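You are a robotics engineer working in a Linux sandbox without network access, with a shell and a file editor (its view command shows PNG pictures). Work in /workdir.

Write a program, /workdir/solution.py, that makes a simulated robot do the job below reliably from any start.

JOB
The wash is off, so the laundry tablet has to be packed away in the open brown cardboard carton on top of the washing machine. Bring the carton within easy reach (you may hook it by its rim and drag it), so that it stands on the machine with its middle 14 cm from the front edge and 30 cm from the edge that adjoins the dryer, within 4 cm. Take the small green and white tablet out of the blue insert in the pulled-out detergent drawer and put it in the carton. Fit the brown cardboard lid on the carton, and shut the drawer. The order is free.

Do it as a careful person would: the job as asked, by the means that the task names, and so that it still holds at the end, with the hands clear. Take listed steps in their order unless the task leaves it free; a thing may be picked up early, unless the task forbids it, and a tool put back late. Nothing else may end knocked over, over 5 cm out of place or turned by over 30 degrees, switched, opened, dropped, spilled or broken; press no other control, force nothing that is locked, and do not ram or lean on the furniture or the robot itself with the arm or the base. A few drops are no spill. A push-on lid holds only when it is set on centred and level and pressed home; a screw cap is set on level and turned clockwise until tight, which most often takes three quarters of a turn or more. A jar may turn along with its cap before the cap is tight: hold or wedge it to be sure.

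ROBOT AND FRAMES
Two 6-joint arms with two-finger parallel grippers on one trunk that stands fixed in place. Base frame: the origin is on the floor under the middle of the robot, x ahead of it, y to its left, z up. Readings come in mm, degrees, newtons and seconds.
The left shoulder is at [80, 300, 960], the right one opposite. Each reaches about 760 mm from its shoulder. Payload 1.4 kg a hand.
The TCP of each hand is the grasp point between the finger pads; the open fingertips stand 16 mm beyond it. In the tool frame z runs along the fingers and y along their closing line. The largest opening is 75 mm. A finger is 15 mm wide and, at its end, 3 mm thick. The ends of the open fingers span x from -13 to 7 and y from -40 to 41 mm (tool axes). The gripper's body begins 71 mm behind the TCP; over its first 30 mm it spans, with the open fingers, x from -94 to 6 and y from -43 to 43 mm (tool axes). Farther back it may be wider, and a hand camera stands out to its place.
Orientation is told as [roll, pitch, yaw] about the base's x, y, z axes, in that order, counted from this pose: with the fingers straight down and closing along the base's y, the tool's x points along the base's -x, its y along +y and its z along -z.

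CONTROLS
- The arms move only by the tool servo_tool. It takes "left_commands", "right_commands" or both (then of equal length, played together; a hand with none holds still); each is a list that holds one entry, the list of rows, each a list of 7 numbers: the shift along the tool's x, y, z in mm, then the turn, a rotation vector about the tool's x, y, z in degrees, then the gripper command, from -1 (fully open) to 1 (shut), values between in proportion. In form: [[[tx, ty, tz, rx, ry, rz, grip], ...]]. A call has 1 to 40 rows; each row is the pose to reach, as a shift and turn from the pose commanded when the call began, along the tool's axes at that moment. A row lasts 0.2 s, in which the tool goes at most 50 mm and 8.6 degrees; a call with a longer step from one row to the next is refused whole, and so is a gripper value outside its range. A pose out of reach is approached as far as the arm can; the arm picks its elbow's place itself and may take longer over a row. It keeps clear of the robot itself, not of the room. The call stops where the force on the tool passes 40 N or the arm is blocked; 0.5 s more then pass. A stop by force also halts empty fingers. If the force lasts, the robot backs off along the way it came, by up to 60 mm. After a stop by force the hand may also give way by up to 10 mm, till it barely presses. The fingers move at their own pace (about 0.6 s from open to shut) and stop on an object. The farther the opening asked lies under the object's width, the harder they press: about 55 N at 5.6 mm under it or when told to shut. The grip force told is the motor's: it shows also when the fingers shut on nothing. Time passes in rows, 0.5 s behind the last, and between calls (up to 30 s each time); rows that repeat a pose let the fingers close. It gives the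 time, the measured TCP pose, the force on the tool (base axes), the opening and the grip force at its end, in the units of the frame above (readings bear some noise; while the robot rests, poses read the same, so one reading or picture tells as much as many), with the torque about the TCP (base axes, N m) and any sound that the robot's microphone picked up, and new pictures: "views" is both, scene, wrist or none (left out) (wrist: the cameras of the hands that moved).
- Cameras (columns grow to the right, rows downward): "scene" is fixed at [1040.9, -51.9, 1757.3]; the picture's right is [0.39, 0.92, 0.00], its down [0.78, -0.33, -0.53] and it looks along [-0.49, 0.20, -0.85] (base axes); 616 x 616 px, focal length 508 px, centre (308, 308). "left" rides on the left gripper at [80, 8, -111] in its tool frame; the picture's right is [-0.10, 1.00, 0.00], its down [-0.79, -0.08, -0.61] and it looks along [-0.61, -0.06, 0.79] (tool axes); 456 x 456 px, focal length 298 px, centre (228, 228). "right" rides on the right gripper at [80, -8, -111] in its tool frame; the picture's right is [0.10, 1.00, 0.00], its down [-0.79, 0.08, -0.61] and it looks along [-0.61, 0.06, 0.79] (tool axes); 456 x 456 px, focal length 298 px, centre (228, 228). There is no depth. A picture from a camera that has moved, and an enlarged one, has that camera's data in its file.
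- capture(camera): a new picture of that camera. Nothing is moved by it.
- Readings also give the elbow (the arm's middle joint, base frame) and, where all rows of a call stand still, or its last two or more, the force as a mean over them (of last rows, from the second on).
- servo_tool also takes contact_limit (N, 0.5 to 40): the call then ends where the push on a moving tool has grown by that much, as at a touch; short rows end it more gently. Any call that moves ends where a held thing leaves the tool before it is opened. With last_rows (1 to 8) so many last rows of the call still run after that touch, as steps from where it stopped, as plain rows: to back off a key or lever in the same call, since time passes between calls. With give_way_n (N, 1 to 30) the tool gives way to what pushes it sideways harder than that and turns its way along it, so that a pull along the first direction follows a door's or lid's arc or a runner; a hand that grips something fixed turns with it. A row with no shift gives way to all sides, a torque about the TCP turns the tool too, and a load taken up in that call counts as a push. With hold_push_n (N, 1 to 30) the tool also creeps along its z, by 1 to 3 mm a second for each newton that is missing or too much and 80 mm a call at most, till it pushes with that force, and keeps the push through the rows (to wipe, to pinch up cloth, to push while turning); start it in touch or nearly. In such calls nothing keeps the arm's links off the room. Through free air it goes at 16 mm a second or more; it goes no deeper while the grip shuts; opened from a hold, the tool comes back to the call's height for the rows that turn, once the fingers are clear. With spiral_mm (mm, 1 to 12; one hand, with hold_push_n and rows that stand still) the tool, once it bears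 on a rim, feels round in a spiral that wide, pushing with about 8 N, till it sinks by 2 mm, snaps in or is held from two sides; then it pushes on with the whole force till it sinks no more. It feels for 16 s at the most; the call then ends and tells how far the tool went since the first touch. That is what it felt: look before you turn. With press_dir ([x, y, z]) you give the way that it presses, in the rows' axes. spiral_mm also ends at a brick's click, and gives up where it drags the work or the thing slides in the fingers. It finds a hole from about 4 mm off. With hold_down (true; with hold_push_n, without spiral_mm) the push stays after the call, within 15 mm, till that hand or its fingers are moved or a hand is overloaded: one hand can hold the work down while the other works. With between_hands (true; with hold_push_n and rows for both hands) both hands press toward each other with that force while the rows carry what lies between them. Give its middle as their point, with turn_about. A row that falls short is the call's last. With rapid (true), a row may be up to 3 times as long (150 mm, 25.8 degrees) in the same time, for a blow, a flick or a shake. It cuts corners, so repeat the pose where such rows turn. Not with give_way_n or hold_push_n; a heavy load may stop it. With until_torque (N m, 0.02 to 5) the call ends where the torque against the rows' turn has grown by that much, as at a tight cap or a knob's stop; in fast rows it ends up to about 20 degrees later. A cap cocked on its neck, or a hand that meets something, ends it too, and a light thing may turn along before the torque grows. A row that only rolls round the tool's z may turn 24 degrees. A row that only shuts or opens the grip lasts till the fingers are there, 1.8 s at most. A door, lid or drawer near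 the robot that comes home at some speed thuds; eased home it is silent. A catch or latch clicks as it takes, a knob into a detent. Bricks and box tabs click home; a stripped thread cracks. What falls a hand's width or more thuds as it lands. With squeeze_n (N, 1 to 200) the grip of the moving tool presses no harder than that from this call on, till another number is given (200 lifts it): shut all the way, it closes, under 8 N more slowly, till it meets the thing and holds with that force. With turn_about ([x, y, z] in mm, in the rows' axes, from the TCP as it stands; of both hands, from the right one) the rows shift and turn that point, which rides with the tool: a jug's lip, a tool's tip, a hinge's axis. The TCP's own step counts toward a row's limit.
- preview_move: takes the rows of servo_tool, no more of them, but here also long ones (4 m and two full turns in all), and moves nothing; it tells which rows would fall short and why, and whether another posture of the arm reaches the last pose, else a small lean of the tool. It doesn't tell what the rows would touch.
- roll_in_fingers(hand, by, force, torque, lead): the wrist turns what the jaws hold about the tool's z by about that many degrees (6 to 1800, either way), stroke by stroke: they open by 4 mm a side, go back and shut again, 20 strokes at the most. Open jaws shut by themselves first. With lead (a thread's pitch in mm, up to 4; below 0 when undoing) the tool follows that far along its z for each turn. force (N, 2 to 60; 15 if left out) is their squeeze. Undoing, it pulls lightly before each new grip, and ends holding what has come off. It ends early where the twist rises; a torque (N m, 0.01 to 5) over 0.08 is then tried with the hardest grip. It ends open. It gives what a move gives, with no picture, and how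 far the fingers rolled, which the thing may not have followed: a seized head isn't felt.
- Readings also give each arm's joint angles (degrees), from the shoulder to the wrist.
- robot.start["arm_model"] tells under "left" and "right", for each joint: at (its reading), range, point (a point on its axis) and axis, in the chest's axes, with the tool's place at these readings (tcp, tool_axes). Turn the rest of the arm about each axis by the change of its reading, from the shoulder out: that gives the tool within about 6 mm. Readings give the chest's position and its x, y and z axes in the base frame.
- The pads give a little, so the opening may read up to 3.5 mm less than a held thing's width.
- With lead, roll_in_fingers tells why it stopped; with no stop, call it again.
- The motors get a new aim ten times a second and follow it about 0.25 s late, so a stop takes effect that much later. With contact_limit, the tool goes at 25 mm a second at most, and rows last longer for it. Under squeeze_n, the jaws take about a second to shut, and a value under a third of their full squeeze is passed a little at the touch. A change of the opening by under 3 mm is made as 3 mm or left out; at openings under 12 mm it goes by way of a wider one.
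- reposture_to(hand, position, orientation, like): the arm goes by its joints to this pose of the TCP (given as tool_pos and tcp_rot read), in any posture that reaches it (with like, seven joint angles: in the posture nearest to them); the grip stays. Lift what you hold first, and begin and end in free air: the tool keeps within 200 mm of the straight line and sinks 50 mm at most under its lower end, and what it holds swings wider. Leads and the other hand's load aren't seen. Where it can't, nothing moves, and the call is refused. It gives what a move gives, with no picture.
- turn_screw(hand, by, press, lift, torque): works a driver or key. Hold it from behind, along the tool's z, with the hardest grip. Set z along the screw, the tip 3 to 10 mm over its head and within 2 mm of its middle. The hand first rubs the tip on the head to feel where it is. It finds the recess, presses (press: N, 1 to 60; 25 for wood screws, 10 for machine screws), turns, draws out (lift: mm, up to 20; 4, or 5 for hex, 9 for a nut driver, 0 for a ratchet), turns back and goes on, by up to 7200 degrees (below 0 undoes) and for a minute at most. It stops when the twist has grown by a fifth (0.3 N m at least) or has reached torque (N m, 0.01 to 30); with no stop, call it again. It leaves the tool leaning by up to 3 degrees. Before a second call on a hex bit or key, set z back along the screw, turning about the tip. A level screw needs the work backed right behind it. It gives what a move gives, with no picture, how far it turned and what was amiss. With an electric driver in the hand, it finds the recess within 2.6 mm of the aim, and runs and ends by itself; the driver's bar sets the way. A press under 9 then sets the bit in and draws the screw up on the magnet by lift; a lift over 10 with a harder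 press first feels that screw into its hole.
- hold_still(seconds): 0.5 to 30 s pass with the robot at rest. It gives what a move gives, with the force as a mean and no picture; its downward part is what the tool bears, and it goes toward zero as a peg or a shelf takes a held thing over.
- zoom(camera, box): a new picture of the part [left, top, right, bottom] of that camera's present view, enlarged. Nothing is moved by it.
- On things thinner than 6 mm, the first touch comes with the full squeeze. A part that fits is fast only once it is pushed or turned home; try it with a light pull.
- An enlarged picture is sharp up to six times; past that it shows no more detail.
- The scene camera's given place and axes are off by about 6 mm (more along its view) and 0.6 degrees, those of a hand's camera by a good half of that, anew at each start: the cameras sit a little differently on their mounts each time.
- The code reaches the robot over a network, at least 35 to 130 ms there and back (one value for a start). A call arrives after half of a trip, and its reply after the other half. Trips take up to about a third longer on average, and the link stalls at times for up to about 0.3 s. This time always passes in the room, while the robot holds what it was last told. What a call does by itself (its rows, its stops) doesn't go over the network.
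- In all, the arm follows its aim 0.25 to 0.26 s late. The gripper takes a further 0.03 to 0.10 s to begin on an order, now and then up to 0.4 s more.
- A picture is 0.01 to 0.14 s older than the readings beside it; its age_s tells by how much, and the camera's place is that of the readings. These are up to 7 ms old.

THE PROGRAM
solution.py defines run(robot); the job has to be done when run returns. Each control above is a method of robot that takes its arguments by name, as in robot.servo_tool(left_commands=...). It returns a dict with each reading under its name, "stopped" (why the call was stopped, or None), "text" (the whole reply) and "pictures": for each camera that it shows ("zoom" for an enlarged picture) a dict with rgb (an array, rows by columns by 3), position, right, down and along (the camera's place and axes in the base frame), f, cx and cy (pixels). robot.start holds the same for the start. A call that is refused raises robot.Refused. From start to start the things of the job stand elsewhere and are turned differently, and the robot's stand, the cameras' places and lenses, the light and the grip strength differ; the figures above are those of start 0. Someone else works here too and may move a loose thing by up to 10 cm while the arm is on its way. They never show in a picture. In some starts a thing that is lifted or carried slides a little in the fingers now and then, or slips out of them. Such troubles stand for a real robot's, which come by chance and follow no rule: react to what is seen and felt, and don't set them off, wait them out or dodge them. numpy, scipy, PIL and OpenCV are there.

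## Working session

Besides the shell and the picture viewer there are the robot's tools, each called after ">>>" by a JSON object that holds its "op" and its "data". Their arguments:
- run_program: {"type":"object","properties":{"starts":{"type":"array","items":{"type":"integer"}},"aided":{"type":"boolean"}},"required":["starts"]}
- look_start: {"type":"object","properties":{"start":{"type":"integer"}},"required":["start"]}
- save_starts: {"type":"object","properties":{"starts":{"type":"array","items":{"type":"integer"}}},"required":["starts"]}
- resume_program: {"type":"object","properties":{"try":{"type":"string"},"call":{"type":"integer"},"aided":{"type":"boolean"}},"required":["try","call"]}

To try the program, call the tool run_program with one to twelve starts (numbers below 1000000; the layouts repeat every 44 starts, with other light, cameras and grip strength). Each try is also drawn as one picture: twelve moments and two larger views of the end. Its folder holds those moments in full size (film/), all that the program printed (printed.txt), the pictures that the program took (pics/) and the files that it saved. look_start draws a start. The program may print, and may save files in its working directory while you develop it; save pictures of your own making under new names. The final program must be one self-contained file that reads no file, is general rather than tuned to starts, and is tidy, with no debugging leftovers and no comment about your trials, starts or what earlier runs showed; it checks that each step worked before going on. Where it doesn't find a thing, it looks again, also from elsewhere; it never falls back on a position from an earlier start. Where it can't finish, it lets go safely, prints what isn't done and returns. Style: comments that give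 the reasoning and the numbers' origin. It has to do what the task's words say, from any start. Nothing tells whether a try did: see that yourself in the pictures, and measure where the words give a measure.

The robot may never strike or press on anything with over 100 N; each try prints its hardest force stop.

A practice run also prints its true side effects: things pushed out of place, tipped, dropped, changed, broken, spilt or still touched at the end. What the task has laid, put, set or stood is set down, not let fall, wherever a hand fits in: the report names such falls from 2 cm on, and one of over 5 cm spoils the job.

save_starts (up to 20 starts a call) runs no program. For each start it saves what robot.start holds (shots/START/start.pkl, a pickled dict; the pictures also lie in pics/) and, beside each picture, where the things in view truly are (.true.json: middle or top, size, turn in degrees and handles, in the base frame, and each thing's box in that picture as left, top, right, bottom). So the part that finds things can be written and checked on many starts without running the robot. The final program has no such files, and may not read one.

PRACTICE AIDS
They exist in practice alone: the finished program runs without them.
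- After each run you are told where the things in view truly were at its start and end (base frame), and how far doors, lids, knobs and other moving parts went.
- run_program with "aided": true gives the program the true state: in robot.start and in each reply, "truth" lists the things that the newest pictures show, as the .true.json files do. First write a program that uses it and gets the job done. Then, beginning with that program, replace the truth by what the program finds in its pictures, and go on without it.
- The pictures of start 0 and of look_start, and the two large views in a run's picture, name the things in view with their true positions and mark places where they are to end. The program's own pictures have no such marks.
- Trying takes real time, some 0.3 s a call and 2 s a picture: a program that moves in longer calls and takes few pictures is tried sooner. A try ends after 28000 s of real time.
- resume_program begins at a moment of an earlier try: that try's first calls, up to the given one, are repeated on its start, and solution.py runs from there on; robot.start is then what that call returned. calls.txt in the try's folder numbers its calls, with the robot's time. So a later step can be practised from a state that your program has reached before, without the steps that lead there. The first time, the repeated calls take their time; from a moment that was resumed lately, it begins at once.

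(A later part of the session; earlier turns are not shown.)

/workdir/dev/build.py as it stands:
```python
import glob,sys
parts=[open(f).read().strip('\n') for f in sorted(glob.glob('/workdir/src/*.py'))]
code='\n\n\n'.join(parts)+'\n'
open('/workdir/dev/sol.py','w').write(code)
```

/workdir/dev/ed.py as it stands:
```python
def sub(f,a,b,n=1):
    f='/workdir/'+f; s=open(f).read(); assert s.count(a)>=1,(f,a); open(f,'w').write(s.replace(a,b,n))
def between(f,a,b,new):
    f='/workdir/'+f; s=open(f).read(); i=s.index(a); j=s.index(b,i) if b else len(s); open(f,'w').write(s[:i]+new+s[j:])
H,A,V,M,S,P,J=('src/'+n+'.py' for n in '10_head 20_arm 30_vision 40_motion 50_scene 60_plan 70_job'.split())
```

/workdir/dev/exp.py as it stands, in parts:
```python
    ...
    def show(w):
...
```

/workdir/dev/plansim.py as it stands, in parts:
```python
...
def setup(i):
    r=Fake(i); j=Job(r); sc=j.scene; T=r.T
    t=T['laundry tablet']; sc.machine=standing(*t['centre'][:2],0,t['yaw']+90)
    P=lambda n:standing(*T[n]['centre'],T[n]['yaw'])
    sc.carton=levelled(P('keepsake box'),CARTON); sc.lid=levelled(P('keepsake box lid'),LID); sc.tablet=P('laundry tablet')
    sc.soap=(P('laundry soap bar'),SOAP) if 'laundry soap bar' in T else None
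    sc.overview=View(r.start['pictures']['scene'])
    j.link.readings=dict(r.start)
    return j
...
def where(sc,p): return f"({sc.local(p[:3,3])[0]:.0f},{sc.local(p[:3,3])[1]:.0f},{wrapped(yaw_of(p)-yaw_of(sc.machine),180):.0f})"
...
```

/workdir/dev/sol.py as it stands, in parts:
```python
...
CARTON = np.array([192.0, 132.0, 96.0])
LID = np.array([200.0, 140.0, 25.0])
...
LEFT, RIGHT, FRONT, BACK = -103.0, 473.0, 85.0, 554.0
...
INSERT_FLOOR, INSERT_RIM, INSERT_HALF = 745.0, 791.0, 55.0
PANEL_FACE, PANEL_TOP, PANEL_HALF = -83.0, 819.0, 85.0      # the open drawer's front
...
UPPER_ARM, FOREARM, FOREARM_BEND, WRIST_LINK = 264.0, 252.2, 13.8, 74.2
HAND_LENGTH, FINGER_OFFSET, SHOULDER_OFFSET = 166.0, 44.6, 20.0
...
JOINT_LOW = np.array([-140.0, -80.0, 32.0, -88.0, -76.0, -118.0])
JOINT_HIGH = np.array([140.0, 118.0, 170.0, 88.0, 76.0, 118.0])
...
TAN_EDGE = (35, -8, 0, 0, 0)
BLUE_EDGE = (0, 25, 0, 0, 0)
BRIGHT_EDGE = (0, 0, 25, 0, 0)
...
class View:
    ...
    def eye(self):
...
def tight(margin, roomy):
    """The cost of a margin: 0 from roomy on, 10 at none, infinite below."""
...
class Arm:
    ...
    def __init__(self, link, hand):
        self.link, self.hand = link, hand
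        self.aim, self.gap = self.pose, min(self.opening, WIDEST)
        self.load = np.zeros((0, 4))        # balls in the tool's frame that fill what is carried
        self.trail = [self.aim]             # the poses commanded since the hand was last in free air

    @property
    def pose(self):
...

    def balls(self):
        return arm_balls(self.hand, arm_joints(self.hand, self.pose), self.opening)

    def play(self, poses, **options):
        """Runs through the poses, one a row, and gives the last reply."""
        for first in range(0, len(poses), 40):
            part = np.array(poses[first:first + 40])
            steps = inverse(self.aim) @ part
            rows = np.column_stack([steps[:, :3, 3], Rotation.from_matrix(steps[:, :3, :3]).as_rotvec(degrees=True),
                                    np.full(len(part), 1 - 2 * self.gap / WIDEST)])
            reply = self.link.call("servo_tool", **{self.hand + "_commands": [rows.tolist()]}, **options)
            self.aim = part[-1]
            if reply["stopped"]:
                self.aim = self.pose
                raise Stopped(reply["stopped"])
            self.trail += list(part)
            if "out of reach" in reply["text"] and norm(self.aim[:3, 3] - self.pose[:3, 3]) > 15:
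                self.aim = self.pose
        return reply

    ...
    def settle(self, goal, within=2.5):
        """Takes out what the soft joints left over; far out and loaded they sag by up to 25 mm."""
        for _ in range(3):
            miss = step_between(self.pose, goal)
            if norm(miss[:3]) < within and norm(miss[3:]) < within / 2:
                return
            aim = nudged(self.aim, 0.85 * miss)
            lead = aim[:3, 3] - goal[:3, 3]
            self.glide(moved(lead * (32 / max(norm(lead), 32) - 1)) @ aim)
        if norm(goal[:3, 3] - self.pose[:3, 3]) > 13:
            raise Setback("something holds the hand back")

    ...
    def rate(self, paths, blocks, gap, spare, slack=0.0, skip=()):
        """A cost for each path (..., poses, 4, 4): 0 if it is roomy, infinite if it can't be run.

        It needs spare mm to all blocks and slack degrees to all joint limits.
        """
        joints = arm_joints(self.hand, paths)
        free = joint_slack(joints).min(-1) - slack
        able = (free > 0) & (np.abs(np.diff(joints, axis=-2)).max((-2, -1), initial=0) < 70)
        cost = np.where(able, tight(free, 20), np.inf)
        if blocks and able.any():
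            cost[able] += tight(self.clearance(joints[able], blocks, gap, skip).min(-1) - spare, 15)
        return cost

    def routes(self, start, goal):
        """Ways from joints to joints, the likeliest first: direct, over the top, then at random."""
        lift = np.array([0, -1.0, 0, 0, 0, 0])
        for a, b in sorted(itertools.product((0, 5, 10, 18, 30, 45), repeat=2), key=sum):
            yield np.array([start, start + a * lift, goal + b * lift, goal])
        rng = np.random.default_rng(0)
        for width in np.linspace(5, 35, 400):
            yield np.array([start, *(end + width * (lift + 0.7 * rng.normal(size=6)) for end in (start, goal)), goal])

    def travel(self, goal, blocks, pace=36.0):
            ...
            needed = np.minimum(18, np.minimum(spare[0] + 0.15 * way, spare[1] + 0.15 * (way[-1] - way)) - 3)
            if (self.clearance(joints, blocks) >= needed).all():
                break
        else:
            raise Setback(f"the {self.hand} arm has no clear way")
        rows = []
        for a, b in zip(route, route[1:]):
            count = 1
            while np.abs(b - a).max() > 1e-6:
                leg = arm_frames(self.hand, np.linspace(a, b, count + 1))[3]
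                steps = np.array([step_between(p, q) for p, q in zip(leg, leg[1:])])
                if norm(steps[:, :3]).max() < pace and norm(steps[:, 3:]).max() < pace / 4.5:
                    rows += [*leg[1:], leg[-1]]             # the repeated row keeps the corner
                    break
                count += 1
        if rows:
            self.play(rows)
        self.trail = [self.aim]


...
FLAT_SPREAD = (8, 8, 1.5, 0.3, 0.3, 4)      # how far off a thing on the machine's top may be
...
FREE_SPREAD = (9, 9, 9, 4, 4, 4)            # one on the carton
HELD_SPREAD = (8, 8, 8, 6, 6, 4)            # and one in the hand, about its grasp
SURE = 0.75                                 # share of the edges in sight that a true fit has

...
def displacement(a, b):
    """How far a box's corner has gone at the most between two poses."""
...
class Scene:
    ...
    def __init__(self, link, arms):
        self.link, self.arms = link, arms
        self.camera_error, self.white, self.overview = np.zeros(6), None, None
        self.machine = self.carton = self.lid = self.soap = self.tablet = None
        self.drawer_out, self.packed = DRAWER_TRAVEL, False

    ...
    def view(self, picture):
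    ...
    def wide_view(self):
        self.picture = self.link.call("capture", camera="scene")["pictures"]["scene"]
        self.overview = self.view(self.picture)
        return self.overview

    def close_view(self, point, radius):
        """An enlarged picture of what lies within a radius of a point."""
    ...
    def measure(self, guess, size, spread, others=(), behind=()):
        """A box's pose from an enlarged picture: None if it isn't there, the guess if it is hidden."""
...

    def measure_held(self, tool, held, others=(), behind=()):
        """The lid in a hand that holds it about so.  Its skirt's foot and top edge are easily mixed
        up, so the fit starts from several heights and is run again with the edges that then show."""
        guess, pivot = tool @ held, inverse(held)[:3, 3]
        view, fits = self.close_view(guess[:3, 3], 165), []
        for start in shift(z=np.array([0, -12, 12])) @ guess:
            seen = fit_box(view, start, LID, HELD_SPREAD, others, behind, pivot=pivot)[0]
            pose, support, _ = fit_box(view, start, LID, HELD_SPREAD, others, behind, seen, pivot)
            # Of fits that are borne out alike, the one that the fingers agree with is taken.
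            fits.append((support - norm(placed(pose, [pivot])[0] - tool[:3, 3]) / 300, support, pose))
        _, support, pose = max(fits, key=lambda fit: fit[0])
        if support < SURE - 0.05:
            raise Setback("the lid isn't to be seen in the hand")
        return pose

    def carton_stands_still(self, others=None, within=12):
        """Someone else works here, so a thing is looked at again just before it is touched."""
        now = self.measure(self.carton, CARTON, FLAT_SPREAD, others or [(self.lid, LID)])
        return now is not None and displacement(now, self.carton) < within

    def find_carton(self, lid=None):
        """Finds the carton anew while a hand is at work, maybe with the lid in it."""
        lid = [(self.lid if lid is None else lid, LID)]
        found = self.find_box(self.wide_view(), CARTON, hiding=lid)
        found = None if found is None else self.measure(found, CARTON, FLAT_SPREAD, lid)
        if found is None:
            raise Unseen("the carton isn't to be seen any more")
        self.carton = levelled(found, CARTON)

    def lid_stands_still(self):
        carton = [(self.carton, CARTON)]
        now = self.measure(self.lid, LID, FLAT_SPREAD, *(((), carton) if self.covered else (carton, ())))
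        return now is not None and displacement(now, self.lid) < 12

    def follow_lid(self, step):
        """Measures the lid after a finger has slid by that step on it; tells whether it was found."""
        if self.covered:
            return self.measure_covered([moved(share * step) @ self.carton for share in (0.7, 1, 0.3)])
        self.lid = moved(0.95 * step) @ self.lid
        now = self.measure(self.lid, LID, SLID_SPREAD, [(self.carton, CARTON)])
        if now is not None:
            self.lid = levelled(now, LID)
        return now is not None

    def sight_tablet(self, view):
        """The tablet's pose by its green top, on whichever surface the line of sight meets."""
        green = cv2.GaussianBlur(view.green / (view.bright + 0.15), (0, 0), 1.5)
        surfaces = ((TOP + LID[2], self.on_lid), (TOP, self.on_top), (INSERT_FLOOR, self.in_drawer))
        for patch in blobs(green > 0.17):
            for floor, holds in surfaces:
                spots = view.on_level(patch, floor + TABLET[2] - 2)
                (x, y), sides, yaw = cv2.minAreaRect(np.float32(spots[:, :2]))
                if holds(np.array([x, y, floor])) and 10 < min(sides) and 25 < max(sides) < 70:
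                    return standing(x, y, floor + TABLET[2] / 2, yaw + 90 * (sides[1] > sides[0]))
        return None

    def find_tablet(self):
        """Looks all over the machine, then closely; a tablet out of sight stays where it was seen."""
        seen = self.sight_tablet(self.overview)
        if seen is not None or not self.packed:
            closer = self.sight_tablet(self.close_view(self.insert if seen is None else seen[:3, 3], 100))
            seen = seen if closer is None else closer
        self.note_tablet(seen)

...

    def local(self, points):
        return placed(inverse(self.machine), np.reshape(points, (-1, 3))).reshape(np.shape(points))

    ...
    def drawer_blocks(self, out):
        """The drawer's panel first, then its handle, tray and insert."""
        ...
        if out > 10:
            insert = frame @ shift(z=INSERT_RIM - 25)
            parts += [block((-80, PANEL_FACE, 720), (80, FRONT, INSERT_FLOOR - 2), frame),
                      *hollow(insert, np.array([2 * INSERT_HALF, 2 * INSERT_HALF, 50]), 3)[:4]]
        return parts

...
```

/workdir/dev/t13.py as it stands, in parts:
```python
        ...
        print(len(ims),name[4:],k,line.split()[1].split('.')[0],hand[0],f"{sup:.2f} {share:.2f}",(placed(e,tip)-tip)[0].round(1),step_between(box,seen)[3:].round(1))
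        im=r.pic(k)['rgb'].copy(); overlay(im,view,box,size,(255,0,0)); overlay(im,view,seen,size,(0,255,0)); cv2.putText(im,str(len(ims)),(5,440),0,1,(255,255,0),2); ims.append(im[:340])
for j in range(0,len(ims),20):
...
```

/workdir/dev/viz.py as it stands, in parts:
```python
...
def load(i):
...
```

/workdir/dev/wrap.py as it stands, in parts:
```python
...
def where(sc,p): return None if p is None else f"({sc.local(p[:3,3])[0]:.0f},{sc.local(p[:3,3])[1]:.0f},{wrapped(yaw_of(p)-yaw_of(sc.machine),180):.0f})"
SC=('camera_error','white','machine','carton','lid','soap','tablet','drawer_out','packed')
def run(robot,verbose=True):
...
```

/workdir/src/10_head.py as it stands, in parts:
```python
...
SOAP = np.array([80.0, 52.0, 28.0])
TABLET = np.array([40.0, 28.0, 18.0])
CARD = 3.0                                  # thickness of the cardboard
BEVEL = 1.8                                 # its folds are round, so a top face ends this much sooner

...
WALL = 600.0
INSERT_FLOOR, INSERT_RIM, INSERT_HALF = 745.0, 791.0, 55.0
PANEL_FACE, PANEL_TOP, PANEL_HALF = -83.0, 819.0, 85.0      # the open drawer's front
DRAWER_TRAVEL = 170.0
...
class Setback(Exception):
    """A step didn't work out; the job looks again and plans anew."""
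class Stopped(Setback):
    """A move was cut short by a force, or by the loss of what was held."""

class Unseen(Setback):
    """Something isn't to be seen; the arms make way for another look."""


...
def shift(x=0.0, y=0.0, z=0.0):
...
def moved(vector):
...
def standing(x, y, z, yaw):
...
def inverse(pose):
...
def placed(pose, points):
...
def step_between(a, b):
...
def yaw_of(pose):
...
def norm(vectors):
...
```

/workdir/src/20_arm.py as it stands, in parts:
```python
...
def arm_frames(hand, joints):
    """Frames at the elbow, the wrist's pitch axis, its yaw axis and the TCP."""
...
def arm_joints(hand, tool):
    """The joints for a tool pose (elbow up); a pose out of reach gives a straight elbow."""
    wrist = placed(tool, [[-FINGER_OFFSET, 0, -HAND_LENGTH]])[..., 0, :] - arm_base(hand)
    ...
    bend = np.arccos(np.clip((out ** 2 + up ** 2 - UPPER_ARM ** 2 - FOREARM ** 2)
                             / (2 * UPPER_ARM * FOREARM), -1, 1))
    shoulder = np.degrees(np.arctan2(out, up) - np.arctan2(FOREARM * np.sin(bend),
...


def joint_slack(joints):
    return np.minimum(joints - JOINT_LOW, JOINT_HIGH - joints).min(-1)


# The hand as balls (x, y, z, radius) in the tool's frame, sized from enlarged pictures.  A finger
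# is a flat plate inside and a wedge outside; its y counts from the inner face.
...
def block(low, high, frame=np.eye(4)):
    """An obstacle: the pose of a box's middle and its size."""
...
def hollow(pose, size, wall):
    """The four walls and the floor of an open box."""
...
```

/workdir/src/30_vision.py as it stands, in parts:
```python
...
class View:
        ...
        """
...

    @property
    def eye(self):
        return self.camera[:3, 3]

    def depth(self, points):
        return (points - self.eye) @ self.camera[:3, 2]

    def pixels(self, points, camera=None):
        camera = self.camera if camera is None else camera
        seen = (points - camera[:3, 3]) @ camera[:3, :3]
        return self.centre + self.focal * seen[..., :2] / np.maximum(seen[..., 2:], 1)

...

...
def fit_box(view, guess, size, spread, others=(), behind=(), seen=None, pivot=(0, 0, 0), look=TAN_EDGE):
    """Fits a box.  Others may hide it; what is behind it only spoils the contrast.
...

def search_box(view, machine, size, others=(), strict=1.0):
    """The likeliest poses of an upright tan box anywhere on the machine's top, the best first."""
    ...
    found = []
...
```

```bash
cd /workdir/dev; cat >> t13.py <<'EOF'
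pickle.dump(OBS,open('/tmp/obs.pkl','wb'))
EOF
sed -i 's/^ims=\[\]/ims=[]; OBS=[]/; s/^        im=r.pic(k)/        OBS.append((name,hand,k,line.split()[1].split(".")[0],arm.pose,inverse(e)@arm.pose,sup)); im=r.pic(k)/' t13.py
OMP_NUM_THREADS=1 python3 t13.py 023_start38 023_start6 023_start7 023_start13 >/dev/null
cat > t14.py <<'EOF'
from rl import *
O=pickle.load(open('/tmp/obs.pkl','rb'))
for key in sorted({o[:2] for o in O}):
    os_=[o for o in O if o[:2]==key]; A=[];b=[]
    W=np.array([1/3]*3+[1/.6]*3)
    for _,h,k,w,read,true,sup in os_:
        q=arm_joints(h,read); read=read@shift(z=40); true=true@shift(z=40)
        Jm=np.stack([step_between(arm_frames(h,q)[3]@shift(z=40),arm_frames(h,q+0.1*e)[3]@shift(z=40))*10 for e in np.eye(6)],1)
        C=np.zeros((6,3)); C[:3]=read[:3,:3]
        A.append(W[:,None]*np.hstack([Jm,C])); b.append(W*step_between(read,true))
    A=np.vstack(A); b=np.concatenate(b); prior=np.diag([1/1.5]*6+[1/3]*3)
    x=np.linalg.solve(A.T@A+prior**2,A.T@b); print(key,x.round(1))
    for o,r,bb in zip(os_,(b-A@x).reshape(-1,6)/W,b.reshape(-1,6)/W): print('   ',o[2],o[3],bb.round(1),'res',r.round(1))
EOF
OMP_NUM_THREADS=1 python3 t14.py
```

```text
('023_start13', 'left') [ 0.2  1.3 -1.8  1.7 -0.8  0.4  0.2  4.1  3.3]
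    13 drag_carton [ 19.5   6.4 -10.1   1.3   0.6   0.1] res [17.7  1.2 -1.9  1.3 -0.8  0.7]
    36 pack_tablet [-2.6 10.2 -7.7  0.6  1.6 -0.4] res [-3.   4.2  0.8 -0.   0.3  0.1]
    53 pack_tablet [-2.1 10.3 -7.8  0.7  1.6 -0.3] res [-2.6  4.4  0.8 -0.   0.4  0.1]
    69 pack_tablet [-8.8 -3.6 -9.7 -0.8  1.8 -0.7] res [-5.8 -5.4  3.2 -0.7  0.5 -0.2]
('023_start38', 'left') [-0.  -1.2  1.9 -2.7  0.1 -2.6  1.5 -1.1 -1.1]
    13 drag_carton [ 1.9 -1.1  9.2 -1.9 -1.9  1.8] res [ 0.2  1.6  1.  -0.2  0.6  0.4]
    32 pack_tablet [ 1.  -6.1 -2.  -2.5 -0.9  2.5] res [-1.2  1.6 -7.   0.2  0.2  0.2]
    44 pack_tablet [-3.6 -4.   7.8 -1.9 -2.3  1.6] res [-4.3 -2.7  1.2  0.4 -0.6 -0.1]
    77 slide_lid [ 1.4 -1.8  0.9 -1.2 -3.   2.6] res [-1.2  1.5 -0.  -0.5 -1.   0. ]
    94 drag_carton [-0.3 -1.9  6.1 -2.  -1.8  2.2] res [-1.9  0.6  0.6 -0.2 -0.7  0.2]
    154 slide_lid [ 2.7 -1.9  1.1 -1.1 -2.8  2.6] res [ 0.2  1.3  0.5 -0.4 -0.8  0. ]
    226 press_lid [-2.1 -0.9  4.7 -2.1 -1.6  2.5] res [-3.1 -2.  -1.2  0.1 -0.1  0.5]
('023_start38', 'right') [ 0.8 -0.2  0.9 -3.8  0.2 -1.3 -0.9  0.5 -4.5]
    54 shut_drawer [ 3.   1.3  1.1  1.3 -5.6  0.8] res [-5.7  0.3  3.2  1.6 -1.5 -0.6]
    112 put_lid_on [-11.7   2.    9.1   2.1  -1.6   0.6] res [ 0.3 -0.2 -2.   0.2 -0.5 -0.7]
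    127 put_lid_on [-11.7   1.4   9.5   2.2  -1.7   1.3] res [ 0.2 -0.7 -2.   0.3 -0.5  0.1]
    142 put_lid_on [-15.1   3.5  10.8   2.   -1.4   0.2] res [-3.7  1.  -0.4 -0.1 -0.  -1. ]
    176 put_lid_on [-11.9   2.1  10.    2.2  -1.7   0.6] res [-0.2  0.3 -1.8  0.3 -0.5 -0.6]
    190 put_lid_on [-14.8   3.   11.6   2.2  -1.6   0.8] res [-3.5  1.3 -0.5  0.3 -0.3 -0.4]
('023_start6', 'left') [-0.1 -1.4  1.7 -2.2 -0.2  1.   2.4 -0.4 -1.1]
    13 drag_carton [-2.1  0.6  7.8  0.3 -2.6 -0.7] res [-2.4  0.7  0.4 -0.6 -0.5  0.1]
    35 pack_tablet [-3.8 -6.2 -1.  -1.8 -0.9 -1.5] res [-3.9 -2.4 -5.9 -0.5  0.3 -0.5]
    43 pack_tablet [-1.6  0.4  5.8 -0.  -1.4 -1. ] res [-4.1  4.1 -2.  -0.6  0.  -0.1]
    82 slide_lid [ 1.2 -0.2  6.8  0.9 -2.  -1.5] res [ 1.   0.8  5.3  1.1 -0.2 -0.5]
    91 slide_lid [-0.2 -0.8  1.8 -1.1 -2.4 -0.7] res [-0.9  0.7 -1.1 -0.5 -0.7  0.3]
    112 drag_carton [-0.  -0.3  4.4  0.5 -3.1 -1.3] res [-1.8 -0.4 -1.5  0.  -1.  -0.3]
    166 press_lid [-0.2 -1.6  6.8  0.3 -2.4 -0.4] res [-3.6 -1.5 -0.3  0.7 -0.6  0.6]
('023_start6', 'right') [-0.3  0.2  0.5 -0.2  1.8 -1.7 -1.   1.6  1. ]
    53 shut_drawer [-2.6  7.4  3.5  2.2 -1.4  0.9] res [ 0.   3.3  1.   0.4 -0.5  0.3]
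    132 put_lid_on [-4.3 -2.5 -5.7 -0.4 -0.9  1.5] res [ 1.5 -1.7 -1.3 -0.1  0.2 -0.3]
('023_start7', 'left') [-0.1 -0.1  0.5  0.6  0.5 -1.5 -0.2  1.2 -2.4]
    13 drag_carton [-7.  -3.4 -5.1 -1.4  1.   1. ] res [-1.2 -3.2 -1.7 -0.1  0.1 -0.2]
    36 pack_tablet [-1.6  7.7  1.1  0.7 -0.2  1.5] res [ 2.4  3.3  0.1  0.1 -0.7 -0. ]
    64 pack_tablet [-1.5 12.1  0.4  0.2 -0.2  1.4] res [ 2.5  7.5 -0.5 -0.4 -0.7 -0.1]
    75 pack_tablet [-3.5  1.9 -3.8 -0.9  1.8  0.8] res [ 1.8  0.3 -0.8 -0.2  0.3 -0.4]
    111 slide_lid [-3.1 -4.3  3.5 -0.9  1.1  1.5] res [ 2.9 -3.4  2.6 -0.7  0.2 -0.1]
    129 drag_carton [-5.3 -4.5  1.1 -0.3  0.8  1.7] res [ 0.5 -5.   1.5 -0.   0.3  0.2]
    185 press_lid [-6.3  2.8 -2.1 -0.3  0.7  2. ] res [-0.8  0.9 -0.6  0.2 -0.3  0.6]
('023_start7', 'right') [-0.9  0.1  0.6  0.7 -0.8 -2.  -1.6  0.2  0.8]
    89 shut_drawer [ 2.1 -5.2 -4.7 -1.1 -1.  -2.7] res [ 1.2  2.8  0.5  0.3 -0.5 -1.8]
    151 put_lid_on [ 9.3 -9.2 -7.6 -2.7 -1.7 -0.2] res [-0.6 -1.9  0.1 -0.9 -0.1  1.1]
```

```bash
cd /workdir/dev; cat > e2.py <<'EOF'
from ed import *
# ---- head
sub(H,'''class Unseen(Setback):''','''class Unseen(Setback):''')
sub(H,'''TABLET = np.array([40.0, 28.0, 18.0])
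''','''TABLET = np.array([40.0, 28.0, 18.0])
INSERT = np.array([110.0, 110.0, 46.0])
''')
sub(H,'''INSERT_FLOOR, INSERT_RIM, INSERT_HALF = 745.0, 791.0, 55.0
''','''INSERT_FLOOR, INSERT_RIM, INSERT_HALF = 745.0, 745.0 + INSERT[2], INSERT[0] / 2
''')
# ---- arm model
sub(A,'''    """The joints for a tool pose (elbow up); a pose out of reach gives a straight elbow."""''',
'''    """The joints for a tool pose (elbow up); out of reach, those of the stretched arm toward it."""''')
sub(A,"/ (2 * UPPER_ARM * FOREARM), -1, 1))","/ (2 * UPPER_ARM * FOREARM), -1, 0.99))")
sub(A,'''def joint_slack(joints):
    return np.minimum(joints - JOINT_LOW, JOINT_HIGH - joints).min(-1)
''','''def joint_slack(joints):
    """Degrees to the nearest limit.  The elbow's last ones gain little reach, so 2 mm count as one."""
    reach_left = (UPPER_ARM + FOREARM) * (1 - np.cos(np.radians(joints[..., 2] - FOREARM_BEND) / 2))
    return np.minimum(np.minimum(joints - JOINT_LOW, JOINT_HIGH - joints).min(-1), (reach_left - 6) / 2)
''')
# ---- vision
sub(V,'''def search_box(''','''def fit_box_loosely(view, guess, size, spread, pivot, steps, **options):
    """Fits a box that may be so far off that it shows other edges than its guess would.

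    The fit starts from several steps aside and is run again with the edges that then show.  Of
    fits that are borne out alike, the nearest is taken.  Gives the pose and its support.
    """
    fits = []
    for start in moved(steps) @ guess:
        seen = fit_box(view, start, size, spread, pivot=pivot, **options)[0]
        pose, support, _ = fit_box(view, start, size, spread, seen=seen, pivot=pivot, **options)
        off = step_between(guess @ moved(pivot), pose @ moved(pivot))
        fits.append((support - norm(off[:3]) / 250 - norm(off[3:]) / 200, pose, support))
    return max(fits, key=lambda fit: fit[0])[1:]


def search_box(''')
# ---- motion
sub(M,'''        self.trail = [self.aim]             # the poses commanded since the hand was last in free air
''','''        self.trail = [self.aim]             # the poses commanded since the hand was last in free air
        self.shunned = np.zeros((0, 6))     # joints at which something went wrong
''')
sub(M,'''    def balls(self):''','''    @property
    def holding(self):
        return self.gap == 0 and self.opening > 8

    def failure(self, reason, kind=Setback):
        """A setback to be raised; later plans keep away from this posture if they can."""
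        self.shunned = np.vstack([self.shunned, arm_joints(self.hand, self.pose)])
        return kind(reason)

    def balls(self):''')
sub(M,'''        for first in range(0, len(poses), 40):
            part = np.array(poses[first:first + 40])
''','''        # A row beyond the arm's stretch would end the call, so it is drawn in.
        poses = arm_frames(self.hand, arm_joints(self.hand, np.array(poses)))[3]
        for first in range(0, len(poses), 40):
            part = poses[first:first + 40]
''')
sub(M,'''            self.aim = part[-1]
            if reply["stopped"]:
                self.aim = self.pose
                raise Stopped(reply["stopped"])
            self.trail += list(part)
            if "out of reach" in reply["text"] and norm(self.aim[:3, 3] - self.pose[:3, 3]) > 15:
                self.aim = self.pose
''','''            fell_short = "out of reach" in reply["text"] and norm(part[-1, :3, 3] - self.pose[:3, 3]) > 35
            if reply["stopped"] or fell_short:
                self.aim = self.pose
                raise self.failure(reply["stopped"] or "the hand fell short", Stopped)
            self.aim = part[-1]
            self.trail += list(part)
''')
sub(M,'''            raise Setback("something holds the hand back")''','''            raise self.failure("something holds the hand back")''')
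sub(M,'''        cost = np.where(able, tight(free, 20), np.inf)
''','''        cost = np.where(able, tight(free, 20), np.inf)
        for failed in self.shunned:
            cost += 20 * (np.abs(joints - failed).max(-1) < 10).any(-1)
''')
between(M,'''        """Ways from joints to joints''','''        rng =''','''        """Ways from joints to joints, the likeliest first: straight up and over, swung over, at random."""
        heights = np.array([0, 40, 80, 130])
        raised = arm_joints(self.hand, shift(z=heights) @ arm_frames(self.hand, np.array([[start], [goal]]))[3])
        for a, b in sorted(itertools.product(range(len(heights)), repeat=2), key=sum):
            yield np.array([start, raised[0, a], raised[1, b], goal])
        lift = np.array([0, -1.0, 0, 0, 0, 0])
        for a, b in sorted(itertools.product((0, 10, 18, 30, 45), repeat=2), key=sum):
            yield np.array([start, start + a * lift, goal + b * lift, goal])
''')
sub(M,'''            while np.abs(b - a).max() > 1e-6:''','''            while np.abs(b - a).max() > 0.01:''')
sub(M,'''        if rows:
            self.play(rows)
        self.trail = [self.aim]''','''        try:
            self.play(rows or [goal])
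        finally:
            self.trail = [self.aim]''')
# ---- scene
sub(S,'''HELD_SPREAD = (8, 8, 8, 6, 6, 4)            # and one in the hand, about its grasp
''','''HELD_SPREAD = (8, 8, 8, 6, 6, 4)            # one in the hand, about its grasp
ARM_SPREAD = (8, 8, 8, 2.5, 2.5, 2.5)       # and the hand itself, from where it is read
''')
sub(S,"self.machine = self.carton = self.lid = self.soap = self.tablet = None","self.machine = self.carton = self.lid = self.soap = self.insert = self.tablet = None")
sub(S,'''        self.overview = self.view(self.picture)
        return True
''','''        self.overview = self.view(self.picture)
        self.insert = self.machine @ shift(z=INSERT_RIM - INSERT[2] / 2)
        return True
''')
between(S,'''    def measure_held(''','''    def carton_stands_still''','''    def measure_held(self, tool, held, **around):
        """The lid in a hand that holds it about so; its skirt's foot and top edge are easily mixed up."""
        guess = tool @ held
        pose, support = fit_box_loosely(self.close_view(guess[:3, 3], 165), guess, LID, HELD_SPREAD,
                                        inverse(held)[:3, 3], np.outer((0, -12, 12), (0, 0, 1)), **around)
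        if support < SURE - 0.05:
            raise Setback("the lid isn't to be seen in the hand")
        return pose

    def shape(self, thing):
        """A thing as a box to be fitted: its pose, its size, its outline's look, and what may lie behind."""
        return {"carton": (self.carton, CARTON, TAN_EDGE, [(self.lid, LID)]),
                "lid": (self.lid, LID, TAN_EDGE, [(self.carton, CARTON)]),
                "insert": (self.insert, INSERT, BLUE_EDGE, []),
                "drawer": (*self.drawer_blocks(self.drawer_out)[0], BRIGHT_EDGE, [])}[thing]

    def hand_error(self, arm, view, thing, point):
        """How far beside a point on a thing the hand has to aim to meet it; also trues the view.

        The hand's camera shares the error of the arm's readings, up to 20 mm at the fingertips, so
        it sees the thing where the readings have to go.  An unsure fit gives no correction.
        """
        pose, size, look, behind = self.shape(thing)
        pivot = placed(inverse(pose) @ arm.pose, [[0, 0, -HAND_LENGTH / 2]])[0]
        steps = 11 * np.array([(0, 0), (1, 0), (-1, 0), (0, 1), (0, -1)]) @ view.camera[:3, :2].T
        seen, support = fit_box_loosely(view, pose, size, ARM_SPREAD, pivot, steps, look=look, behind=behind)
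        error = seen @ inverse(pose) if support >= SURE - 0.08 else np.eye(4)
        print("fix", thing, round(support, 2), (placed(seen @ inverse(pose), [point])[0] - point).round())
        view.camera = inverse(error) @ view.camera
        return placed(error, [point])[0] - point

''')
between(S,'''    def carton_stands_still''','''    def find_carton''','''    def stands_still(self, thing):
        """Someone else works here, so carton and lid are looked at again just before they are touched."""
        if thing not in ("carton", "lid"):
            return True
        pose, size, _, near = self.shape(thing)
        now = self.measure(pose, size, FLAT_SPREAD, *(((), near) if self.covered else (near, ())))
        return now is not None and displacement(now, pose) < 12

''')
between(S,'''    def lid_stands_still''','''    def follow_lid''','')
sub(S,'''    def sight_tablet(self, view):
        """The tablet's pose by its green top, on whichever surface the line of sight meets."""''',
'''    def sight_tablet(self, view, least=10):
        """The tablet's pose by its green top, if least mm of its width show, on whatever it lies on."""''')
sub(S,"and 10 < min(sides)","and least < min(sides)")
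sub(S,'''            closer = self.sight_tablet(self.close_view(self.insert if seen is None else seen[:3, 3], 100))
            seen = seen if closer is None else closer
''','''            view = self.close_view((self.insert if seen is None else seen)[:3, 3], 100)
            closer = self.sight_tablet(view)
            seen = seen if closer is None else closer
            insert, support, _ = fit_box(view, self.insert, INSERT, FLAT_SPREAD, look=BLUE_EDGE)
            if support >= SURE - 0.15:      # its round corners bear nothing out
                self.insert = standing(*insert[:2, 3], self.insert[2, 3], yaw_of(insert))
''')
between(S,'''    @property
    def insert(self)''','''    def local(''','')
sub(S,'''            insert = frame @ shift(z=INSERT_RIM - 25)
            parts += [block((-80, PANEL_FACE, 720), (80, FRONT, INSERT_FLOOR - 2), frame),
                      *hollow(insert, np.array([2 * INSERT_HALF, 2 * INSERT_HALF, 50]), 3)[:4]]
''','''            parts += [block((-80, PANEL_FACE, 720), (80, FRONT, INSERT_FLOOR - 2), frame),
                      *hollow(frame @ inverse(self.machine) @ self.insert, INSERT, 3)[:4]]
''')
EOF
python3 e2.py; python3 build.py; cat fake.py | head -30; sed -i "s/    sc.overview=View/    sc.insert=sc.machine@shift(z=768); sc.overview=View/" plansim.py; sed -i "s/'soap','tablet'/'soap','insert','tablet'/" wrap.py
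(OMP_NUM_THREADS=1 python3 plansim.py 'range(0,44,2)' > /tmp/a.txt & OMP_NUM_THREADS=1 python3 plansim.py 'range(1,44,2)' > /tmp/b.txt; wait); sort -n /tmp/a.txt /tmp/b.txt | sed 's/ q\[[^]]*\]//g; s/ | drawer[^|]*//; s/ G\[.*//' | cut -c1-330
```

```text
from sol import *
import viz, kin, copy
class Fake:
    "replays a saved start; zooms are cut from the wide picture"
    class Refused(Exception): pass
    def __init__(s,i): s.start,s.T=viz.load(i)
    def capture(s,camera): return {'pictures':s.start['pictures']}
    def zoom(s,camera,box):
        p=dict(s.start['pictures'][camera]); k=616/(box[2]-box[0])
        p['rgb']=cv2.resize(p['rgb'][box[1]:box[3],box[0]:box[2]],(616,616),interpolation=cv2.INTER_CUBIC)
        p['f']*=k; p['cx']=(p['cx']-box[0])*k; p['cy']=(p['cy']-box[1])*k
        return {'pictures':{'zoom':p}}
def e(p,t): return (np.append(p[:2,3]-t['centre'][:2],wrapped(yaw_of(p)-t['yaw'],180)) if p is not None else np.full(3,99.))
if __name__=='__main__':
    import sys
    for i in range(int(sys.argv[1]),60,2):
        r=Fake(i); l=Link(r); arms={h:Arm(l,h) for h in HANDS}; sc=Scene(l,arms); T=r.T
        assert sc.locate(); sc.sight_things(sc.overview)
        tab=sc.sight_tablet(sc.close_view(sc.machine[:3,3]+[0,0,760],100))
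        so=T.get('laundry soap bar')
        print(i,*np.concatenate([e(sc.machine@turn('z',90),T['laundry tablet']),e(sc.carton,T['keepsake box']),e(sc.lid,T['keepsake box lid']),e(tab,T['laundry tablet'])]).round(1),'#',None if sc.soap is None else (sc.local(sc.soap[0][:3,3]).round()[:2],sc.soap[1].round()[:2]), e(sc.soap[0],so).round() if so and sc.soap else '')
0 2s carton(340,452,-14) lid(-16,413,-89) M[404. -58.] | drag 11 (165,241,-44) l c2 dip33 | pick w40+20 l c10 dip76 put l c9 dip65| drag 11 (165,241,-88) l c1 dip57 | slide 11 (10,154,-89) l c0 dip78 | LID r c5 dip12 off 11
1 2s carton(289,335,-84) lid(13,388,-34) M[454.  -8.] | drag 11 (165,240,66) l c6 dip27 | pick w40+20 l c10 dip76 put l c6 dip58| slide 11 (-57,250,-34) l c0 dip78 | LID l c15 dip12 off 14
2 3s carton(221,357,-37) lid(-35,415,-75) M[ 554. -108.] | drag 11 (-27,177,-67) l c6 dip33 | pick w28+20 r c10 dip58 put r c12 dip52| drag 11 (165,241,-64) l c2 dip33 | slide 11 (-57,370,-75) l c0 dip78 | LID r c3 dip3 off 16
3 3s carton(268,416,8) lid(-12,257,73) M[404. -58.] | pick w40+20 l c10 dip76 put l c13 dip52| slide 11 (-57,370,73) l c0 dip78 | drag 11 (165,241,8) l c2 dip45 | drag 11 (175,241,7) l c1 dip63 | LID r c11 dip12 off 5
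4 3s carton(211,382,-65) lid(-8,463,83) M[504. -58.] | drag 11 (133,241,-65) l c2 dip39 | pick w40+20 l c14 dip58 put l c8 dip52| drag 11 (165,241,-65) l c2 dip45 | slide 11 (-57,280,83) l c0 dip78 | LID r c7 dip12 off 16
5 3s carton(274,482,-6) lid(2,400,-50) M[593.  38.] | slide 11 (-40,190,-50) r c30 dip31 | drag 11 (190,229,24) r c3 dip27 | pick w40+15 r c19 dip46 put r c6 dip58| slide 11 (10,134,-50) r c28 dip24 | drag 11 (190,229,51) r c2 dip51 | LID l c2 dip3 off 16
6 2s carton(328,453,-19) lid(7,309,13) M[404. -58.] | drag 11 (197,465,-19) l c2 dip33 | pick w40+20 l c10 dip76 put l c9 dip58| slide 11 (-57,370,13) l c0 dip78 | drag 11 (165,241,-46) l c1 dip57 | LID r c10 dip12 off 17
7 2s carton(292,411,6) lid(-14,451,61) M[454.  -8.] | drag 11 (165,240,36) l c3 dip21 | pick w40+20 l c10 dip76 put l c7 dip52| slide 11 (-47,370,61) l c0 dip78 | LID r c6 dip12 off 14
8 2s carton(155,451,86) lid(-30,405,-78) M[454.  -8.] | pick w40+20 l c10 dip76 put l c6 dip58| slide 11 (-10,154,-78) l c0 dip78 | drag 11 (165,240,86) l c2 dip51 | LID r c6 dip12 off 17
9 3s carton(265,335,-8) lid(-28,310,-5) M[504.  42.] | drag 11 (101,462,-8) l c6 dip33 | pick w40+20 l c11 dip70 put l c11 dip58| slide 11 (-57,310,-5) l c0 dip78 | drag 11 (165,238,-9) l c5 dip33 | LID r c9 dip12 off 16
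10 2s carton(235,296,56) lid(-25,420,74) M[454.  -8.] | pick w40+20 l c10 dip76 put l c20 dip46| slide 11 (-67,400,74) l c1 dip78 | drag 11 (165,240,56) l c2 dip45 | LID r c6 dip12 off 12
11 2s carton(248,436,-17) lid(9,418,13) M[454.  -8.] | drag 11 (197,304,43) l c8 dip27 | pick w40+20 l c10 dip76 put l c10 dip52| slide 11 (-47,340,13) l c0 dip78 | drag 11 (165,240,42) l c2 dip51 | LID r c7 dip12 off 12
12 2s carton(236,437,34) lid(-20,346,-76) M[404. -58.] | pick w40+20 l c10 dip76 put l c11 dip58| slide 11 (-10,144,-76) l c0 dip78 | drag 11 (165,241,79) l c2 dip39 | LID r c7 dip12 off 16
13 3s carton(254,316,20) lid(5,286,46) M[ 504. -108.] | drag 6 (202,416,-10) l c4 dip33 | drag 11 (101,466,-39) l c2 dip33 | pick w40+15 l c20 dip46 put l c6 dip58| slide 11 (-57,370,46) l c1 dip78 | drag 11 (165,242,5) l c6 dip33 | LID r c4 dip12 off 9
14 2s carton(256,287,-23) lid(22,231,-64) M[593.  38.] | slide 11 (-20,170,-64) r c15 dip40 | pick w40+15 r c19 dip46 put r c10 dip58| drag 11 (190,229,-38) r c2 dip51 | LID l c8 dip12 off 14
15 2s carton(356,349,87) lid(18,194,58) M[593.  38.] | slide 11 (-60,230,58) r c26 dip31 | pick w40+15 r c19 dip46 put r c9 dip52| slide 11 (-10,154,60) r c25 dip31 | drag 11 (190,229,87) r c1 dip57 | LID l c2 dip3 off 13
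16 3s carton(329,439,2) lid(13,241,44) M[ 454. -108.] | drag 11 (166,402,-28) l c5 dip21 | pick w40+20 l c15 dip58 put l c9 dip58| slide 11 (-57,340,44) l c0 dip78 | drag 11 (166,242,-14) l c2 dip39 | LID r c7 dip12 off 16
17 2s carton(260,485,9) lid(40,440,-84) M[ 454. -108.] | drag 11 (166,242,39) l c6 dip39 | pick w40+20 l c15 dip58 put l c7 dip52| slide 11 (-77,430,-84) l c4 dip78 | LID r c10 dip12 off 11
18 2s carton(256,421,-53) lid(-20,373,84) M[404. 142.] | drag 11 (165,236,-83) l c2 dip39 | pick w28+26 l c8 dip76 put l c3 dip58| slide 11 (-10,154,84) l c1 dip78 | LID r c10 dip12 off 16
19 2s carton(265,425,-33) lid(-29,423,-73) M[404. 142.] | drag 11 (165,236,-33) l c2 dip39 | pick w28+26 l c8 dip76 put l c4 dip58| drag 11 (165,236,-67) l c1 dip63 | slide 11 (10,134,-73) l c0 dip78 | LID r c6 dip12 off 13
20 3s carton(337,337,8) lid(49,187,-80) M[404.  42.] | drag 11 (197,367,-22) l c3 dip21 | pick w40+20 l c9 dip88 put l c8 dip52| slide 11 (-10,144,-80) l c0 dip78 | drag 11 (175,239,22) l c2 dip51 | LID r c4 dip3 off 7
21 2s carton(354,466,88) lid(78,343,-60) M[468. 315.] | drag 11 (261,367,-62) l c3 dip33 | pick w40+20 l c9 dip88 put l c7 dip52| slide 11 (-10,154,-60) l c0 dip78 | drag 11 (179,215,-34) l c2 dip51 | drag 11 (170,231,-31) l c1 dip69 | LID l c24 dip12 off 9
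22 2s carton(223,453,35) lid(-23,388,-86) M[404. 142.] | pick w28+26 l c8 dip76 put l c23 dip52| slide 11 (-10,154,-86) l c0 dip78 | drag 11 (165,236,80) l c4 dip39 | LID r c6 dip12 off 11
23 3s carton(308,484,-88) lid(-17,416,45) M[404.  42.] | drag 11 (165,239,-88) l c2 dip33 | pick w40+20 l c9 dip88 put l c3 dip58| slide 11 (-37,220,45) l c0 dip78 | LID r c14 dip12 off 12
24 2s carton(263,388,-32) lid(-44,397,-90) M[454.  -8.] | drag 11 (165,240,-62) l c2 dip33 | pick w40+20 l c10 dip76 put l c7 dip52| slide 11 (-67,310,-90) l c1 dip78 | LID r c7 dip12 off 10
25 2s carton(236,435,37) lid(-14,272,14) M[454.  -8.] | pick w40+20 l c10 dip76 put l c26 dip52| slide 11 (-37,310,14) l c0 dip78 | drag 11 (165,240,52) l c2 dip39 | LID r c5 dip12 off 11
26 3s carton(201,410,-3) lid(-23,469,71) M[ 554. -108.] | drag 11 (-27,177,-33) l c3 dip27 | pick w28+20 r c10 dip58 put r c7 dip52| drag 11 (165,241,-49) l c2 dip33 | slide 11 (-57,250,71) l c1 dip65 | LID r c9 dip12 off 14
27 1s carton(191,404,72) lid(-21,338,81) M[468. 315.] | pick w40+20 l c9 dip88 put l c3 dip58| slide 11 (50,124,81) l c3 dip78 | drag 11 (221,239,-63) l c2 dip39 | LID l c117 dip12 off 44
28 2s carton(330,443,-18) lid(13,409,-63) M[404. -58.] | drag 11 (165,241,42) l c5 dip21 | pick w40+20 l c10 dip76 put l c3 dip58| slide 11 (-30,174,-63) l c4 dip78 | LID r c16 dip12 off 18
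29 1s carton(252,467,68) lid(31,434,-77) M[468. 315.] | pick w40+20 l c9 dip88 put l c7 dip52| slide 11 (-10,144,-77) l c0 dip78 | drag 11 (179,215,-37) l c11 dip21 | LID l c76 dip12 off 24
30 3s carton(344,406,44) lid(1,377,-34) M[404. -58.] | drag 11 (165,241,44) l c3 dip27 | pick w40+20 l c10 dip76 put l c3 dip58| slide 11 (-57,370,-34) l c0 dip78 | drag 11 (165,241,-85) l c2 dip51 | LID r c7 dip12 off 13
31 3s carton(217,355,-3) lid(-19,373,18) M[454.  -8.] | pick w40+20 l c10 dip76 put l c15 dip52| slide 11 (-47,370,18) l c0 dip78 | drag 11 (165,240,-3) l c2 dip45 | LID r c6 dip12 off 12
32 3s carton(227,465,37) lid(-9,216,46) M[ 454. -108.] | pick w40+20 l c15 dip58 put l c15 dip52| slide 11 (-47,340,46) l c0 dip78 | drag 11 (166,242,22) l c2 dip39 | LID r c7 dip12 off 10
33 2s carton(272,336,-78) lid(75,458,79) M[404. -58.] | pick w40+20 l c10 dip76 put l c20 dip46| slide 11 (-10,154,79) l c1 dip78 | drag 11 (165,241,87) l c2 dip45 | LID r c5 dip12 off 15
34 3s carton(257,442,-28) lid(-28,425,-5) M[404.  42.] | pick w40+20 l c9 dip88 put l c27 dip52| slide 11 (-57,340,-5) l c0 dip78 | drag 11 (165,239,-28) l c2 dip45 | LID r c6 dip12 off 14
35 2s carton(242,335,-78) lid(1,466,-24) M[ 454. -108.] | pick w40+20 l c15 dip58 put l c26 dip46| slide 11 (-47,430,-24) l c0 dip78 | drag 11 (166,242,-78) l c2 dip39 | LID r c7 dip12 off 18
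36 3s carton(363,379,31) lid(26,327,47) M[404. -58.] | drag 11 (197,241,31) l c4 dip33 | pick w40+20 l c10 dip76 put l c6 dip58| slide 11 (-47,340,47) l c0 dip78 | drag 11 (165,241,16) l c1 dip57 | LID r c10 dip12 off 15
37 2s carton(188,481,-90) lid(16,181,-33) M[ 454. -108.] | pick w40+20 l c15 dip58 put l c10 dip52| slide 11 (-67,340,-33) l c1 dip65 | drag 11 (166,242,-90) l c2 dip39 | LID r c7 dip12 off 21
38 3s carton(312,472,11) lid(6,354,-6) M[ 454. -108.] | drag 11 (166,210,41) l c5 dip33 | pick w40+20 l c15 dip58 put l c10 dip52| slide 11 (-37,340,-6) l c0 dip78 | drag 11 (166,242,45) l c2 dip51 | LID r c7 dip12 off 15
39 3s carton(202,348,35) lid(-11,327,84) M[454. -58.] | pick w40+20 l c12 dip70 put l c12 dip52| slide 11 (-67,370,84) l c0 dip78 | drag 11 (165,241,35) l c2 dip51 | LID r c8 dip12 off 15
40 3s carton(254,428,42) lid(-21,400,-78) M[504. -58.] | drag 11 (133,241,42) l c5 dip33 | pick w40+20 l c14 dip58 put l c8 dip52| slide 11 (-67,340,-78) l c0 dip78 | drag 11 (165,241,84) l c2 dip33 | LID r c4 dip12 off 13
41 3s carton(230,422,83) lid(19,373,82) M[ 504. -108.] | drag 11 (101,178,23) l c4 dip33 | pick w40+15 l c20 dip46 put l c8 dip52| slide 11 (-57,400,82) l c1 dip78 | drag 11 (165,242,26) l c2 dip39 | LID r c9 dip12 off 11
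42 2s carton(327,373,-51) lid(13,379,-38) M[454.  -8.] | drag 11 (197,240,-51) l c7 dip27 | pick w40+20 l c10 dip76 put l c10 dip52| slide 11 (-57,340,-38) l c0 dip78 | drag 11 (165,240,-54) l c2 dip51 | LID r c6 dip12 off 15
43 2s carton(281,457,51) lid(-12,440,-22) M[454.  -8.] | drag 11 (165,240,51) l c3 dip27 | pick w40+20 l c10 dip76 put l c6 dip58| slide 11 (-57,370,-22) l c0 dip78 | LID l c23 dip12 off 14
```

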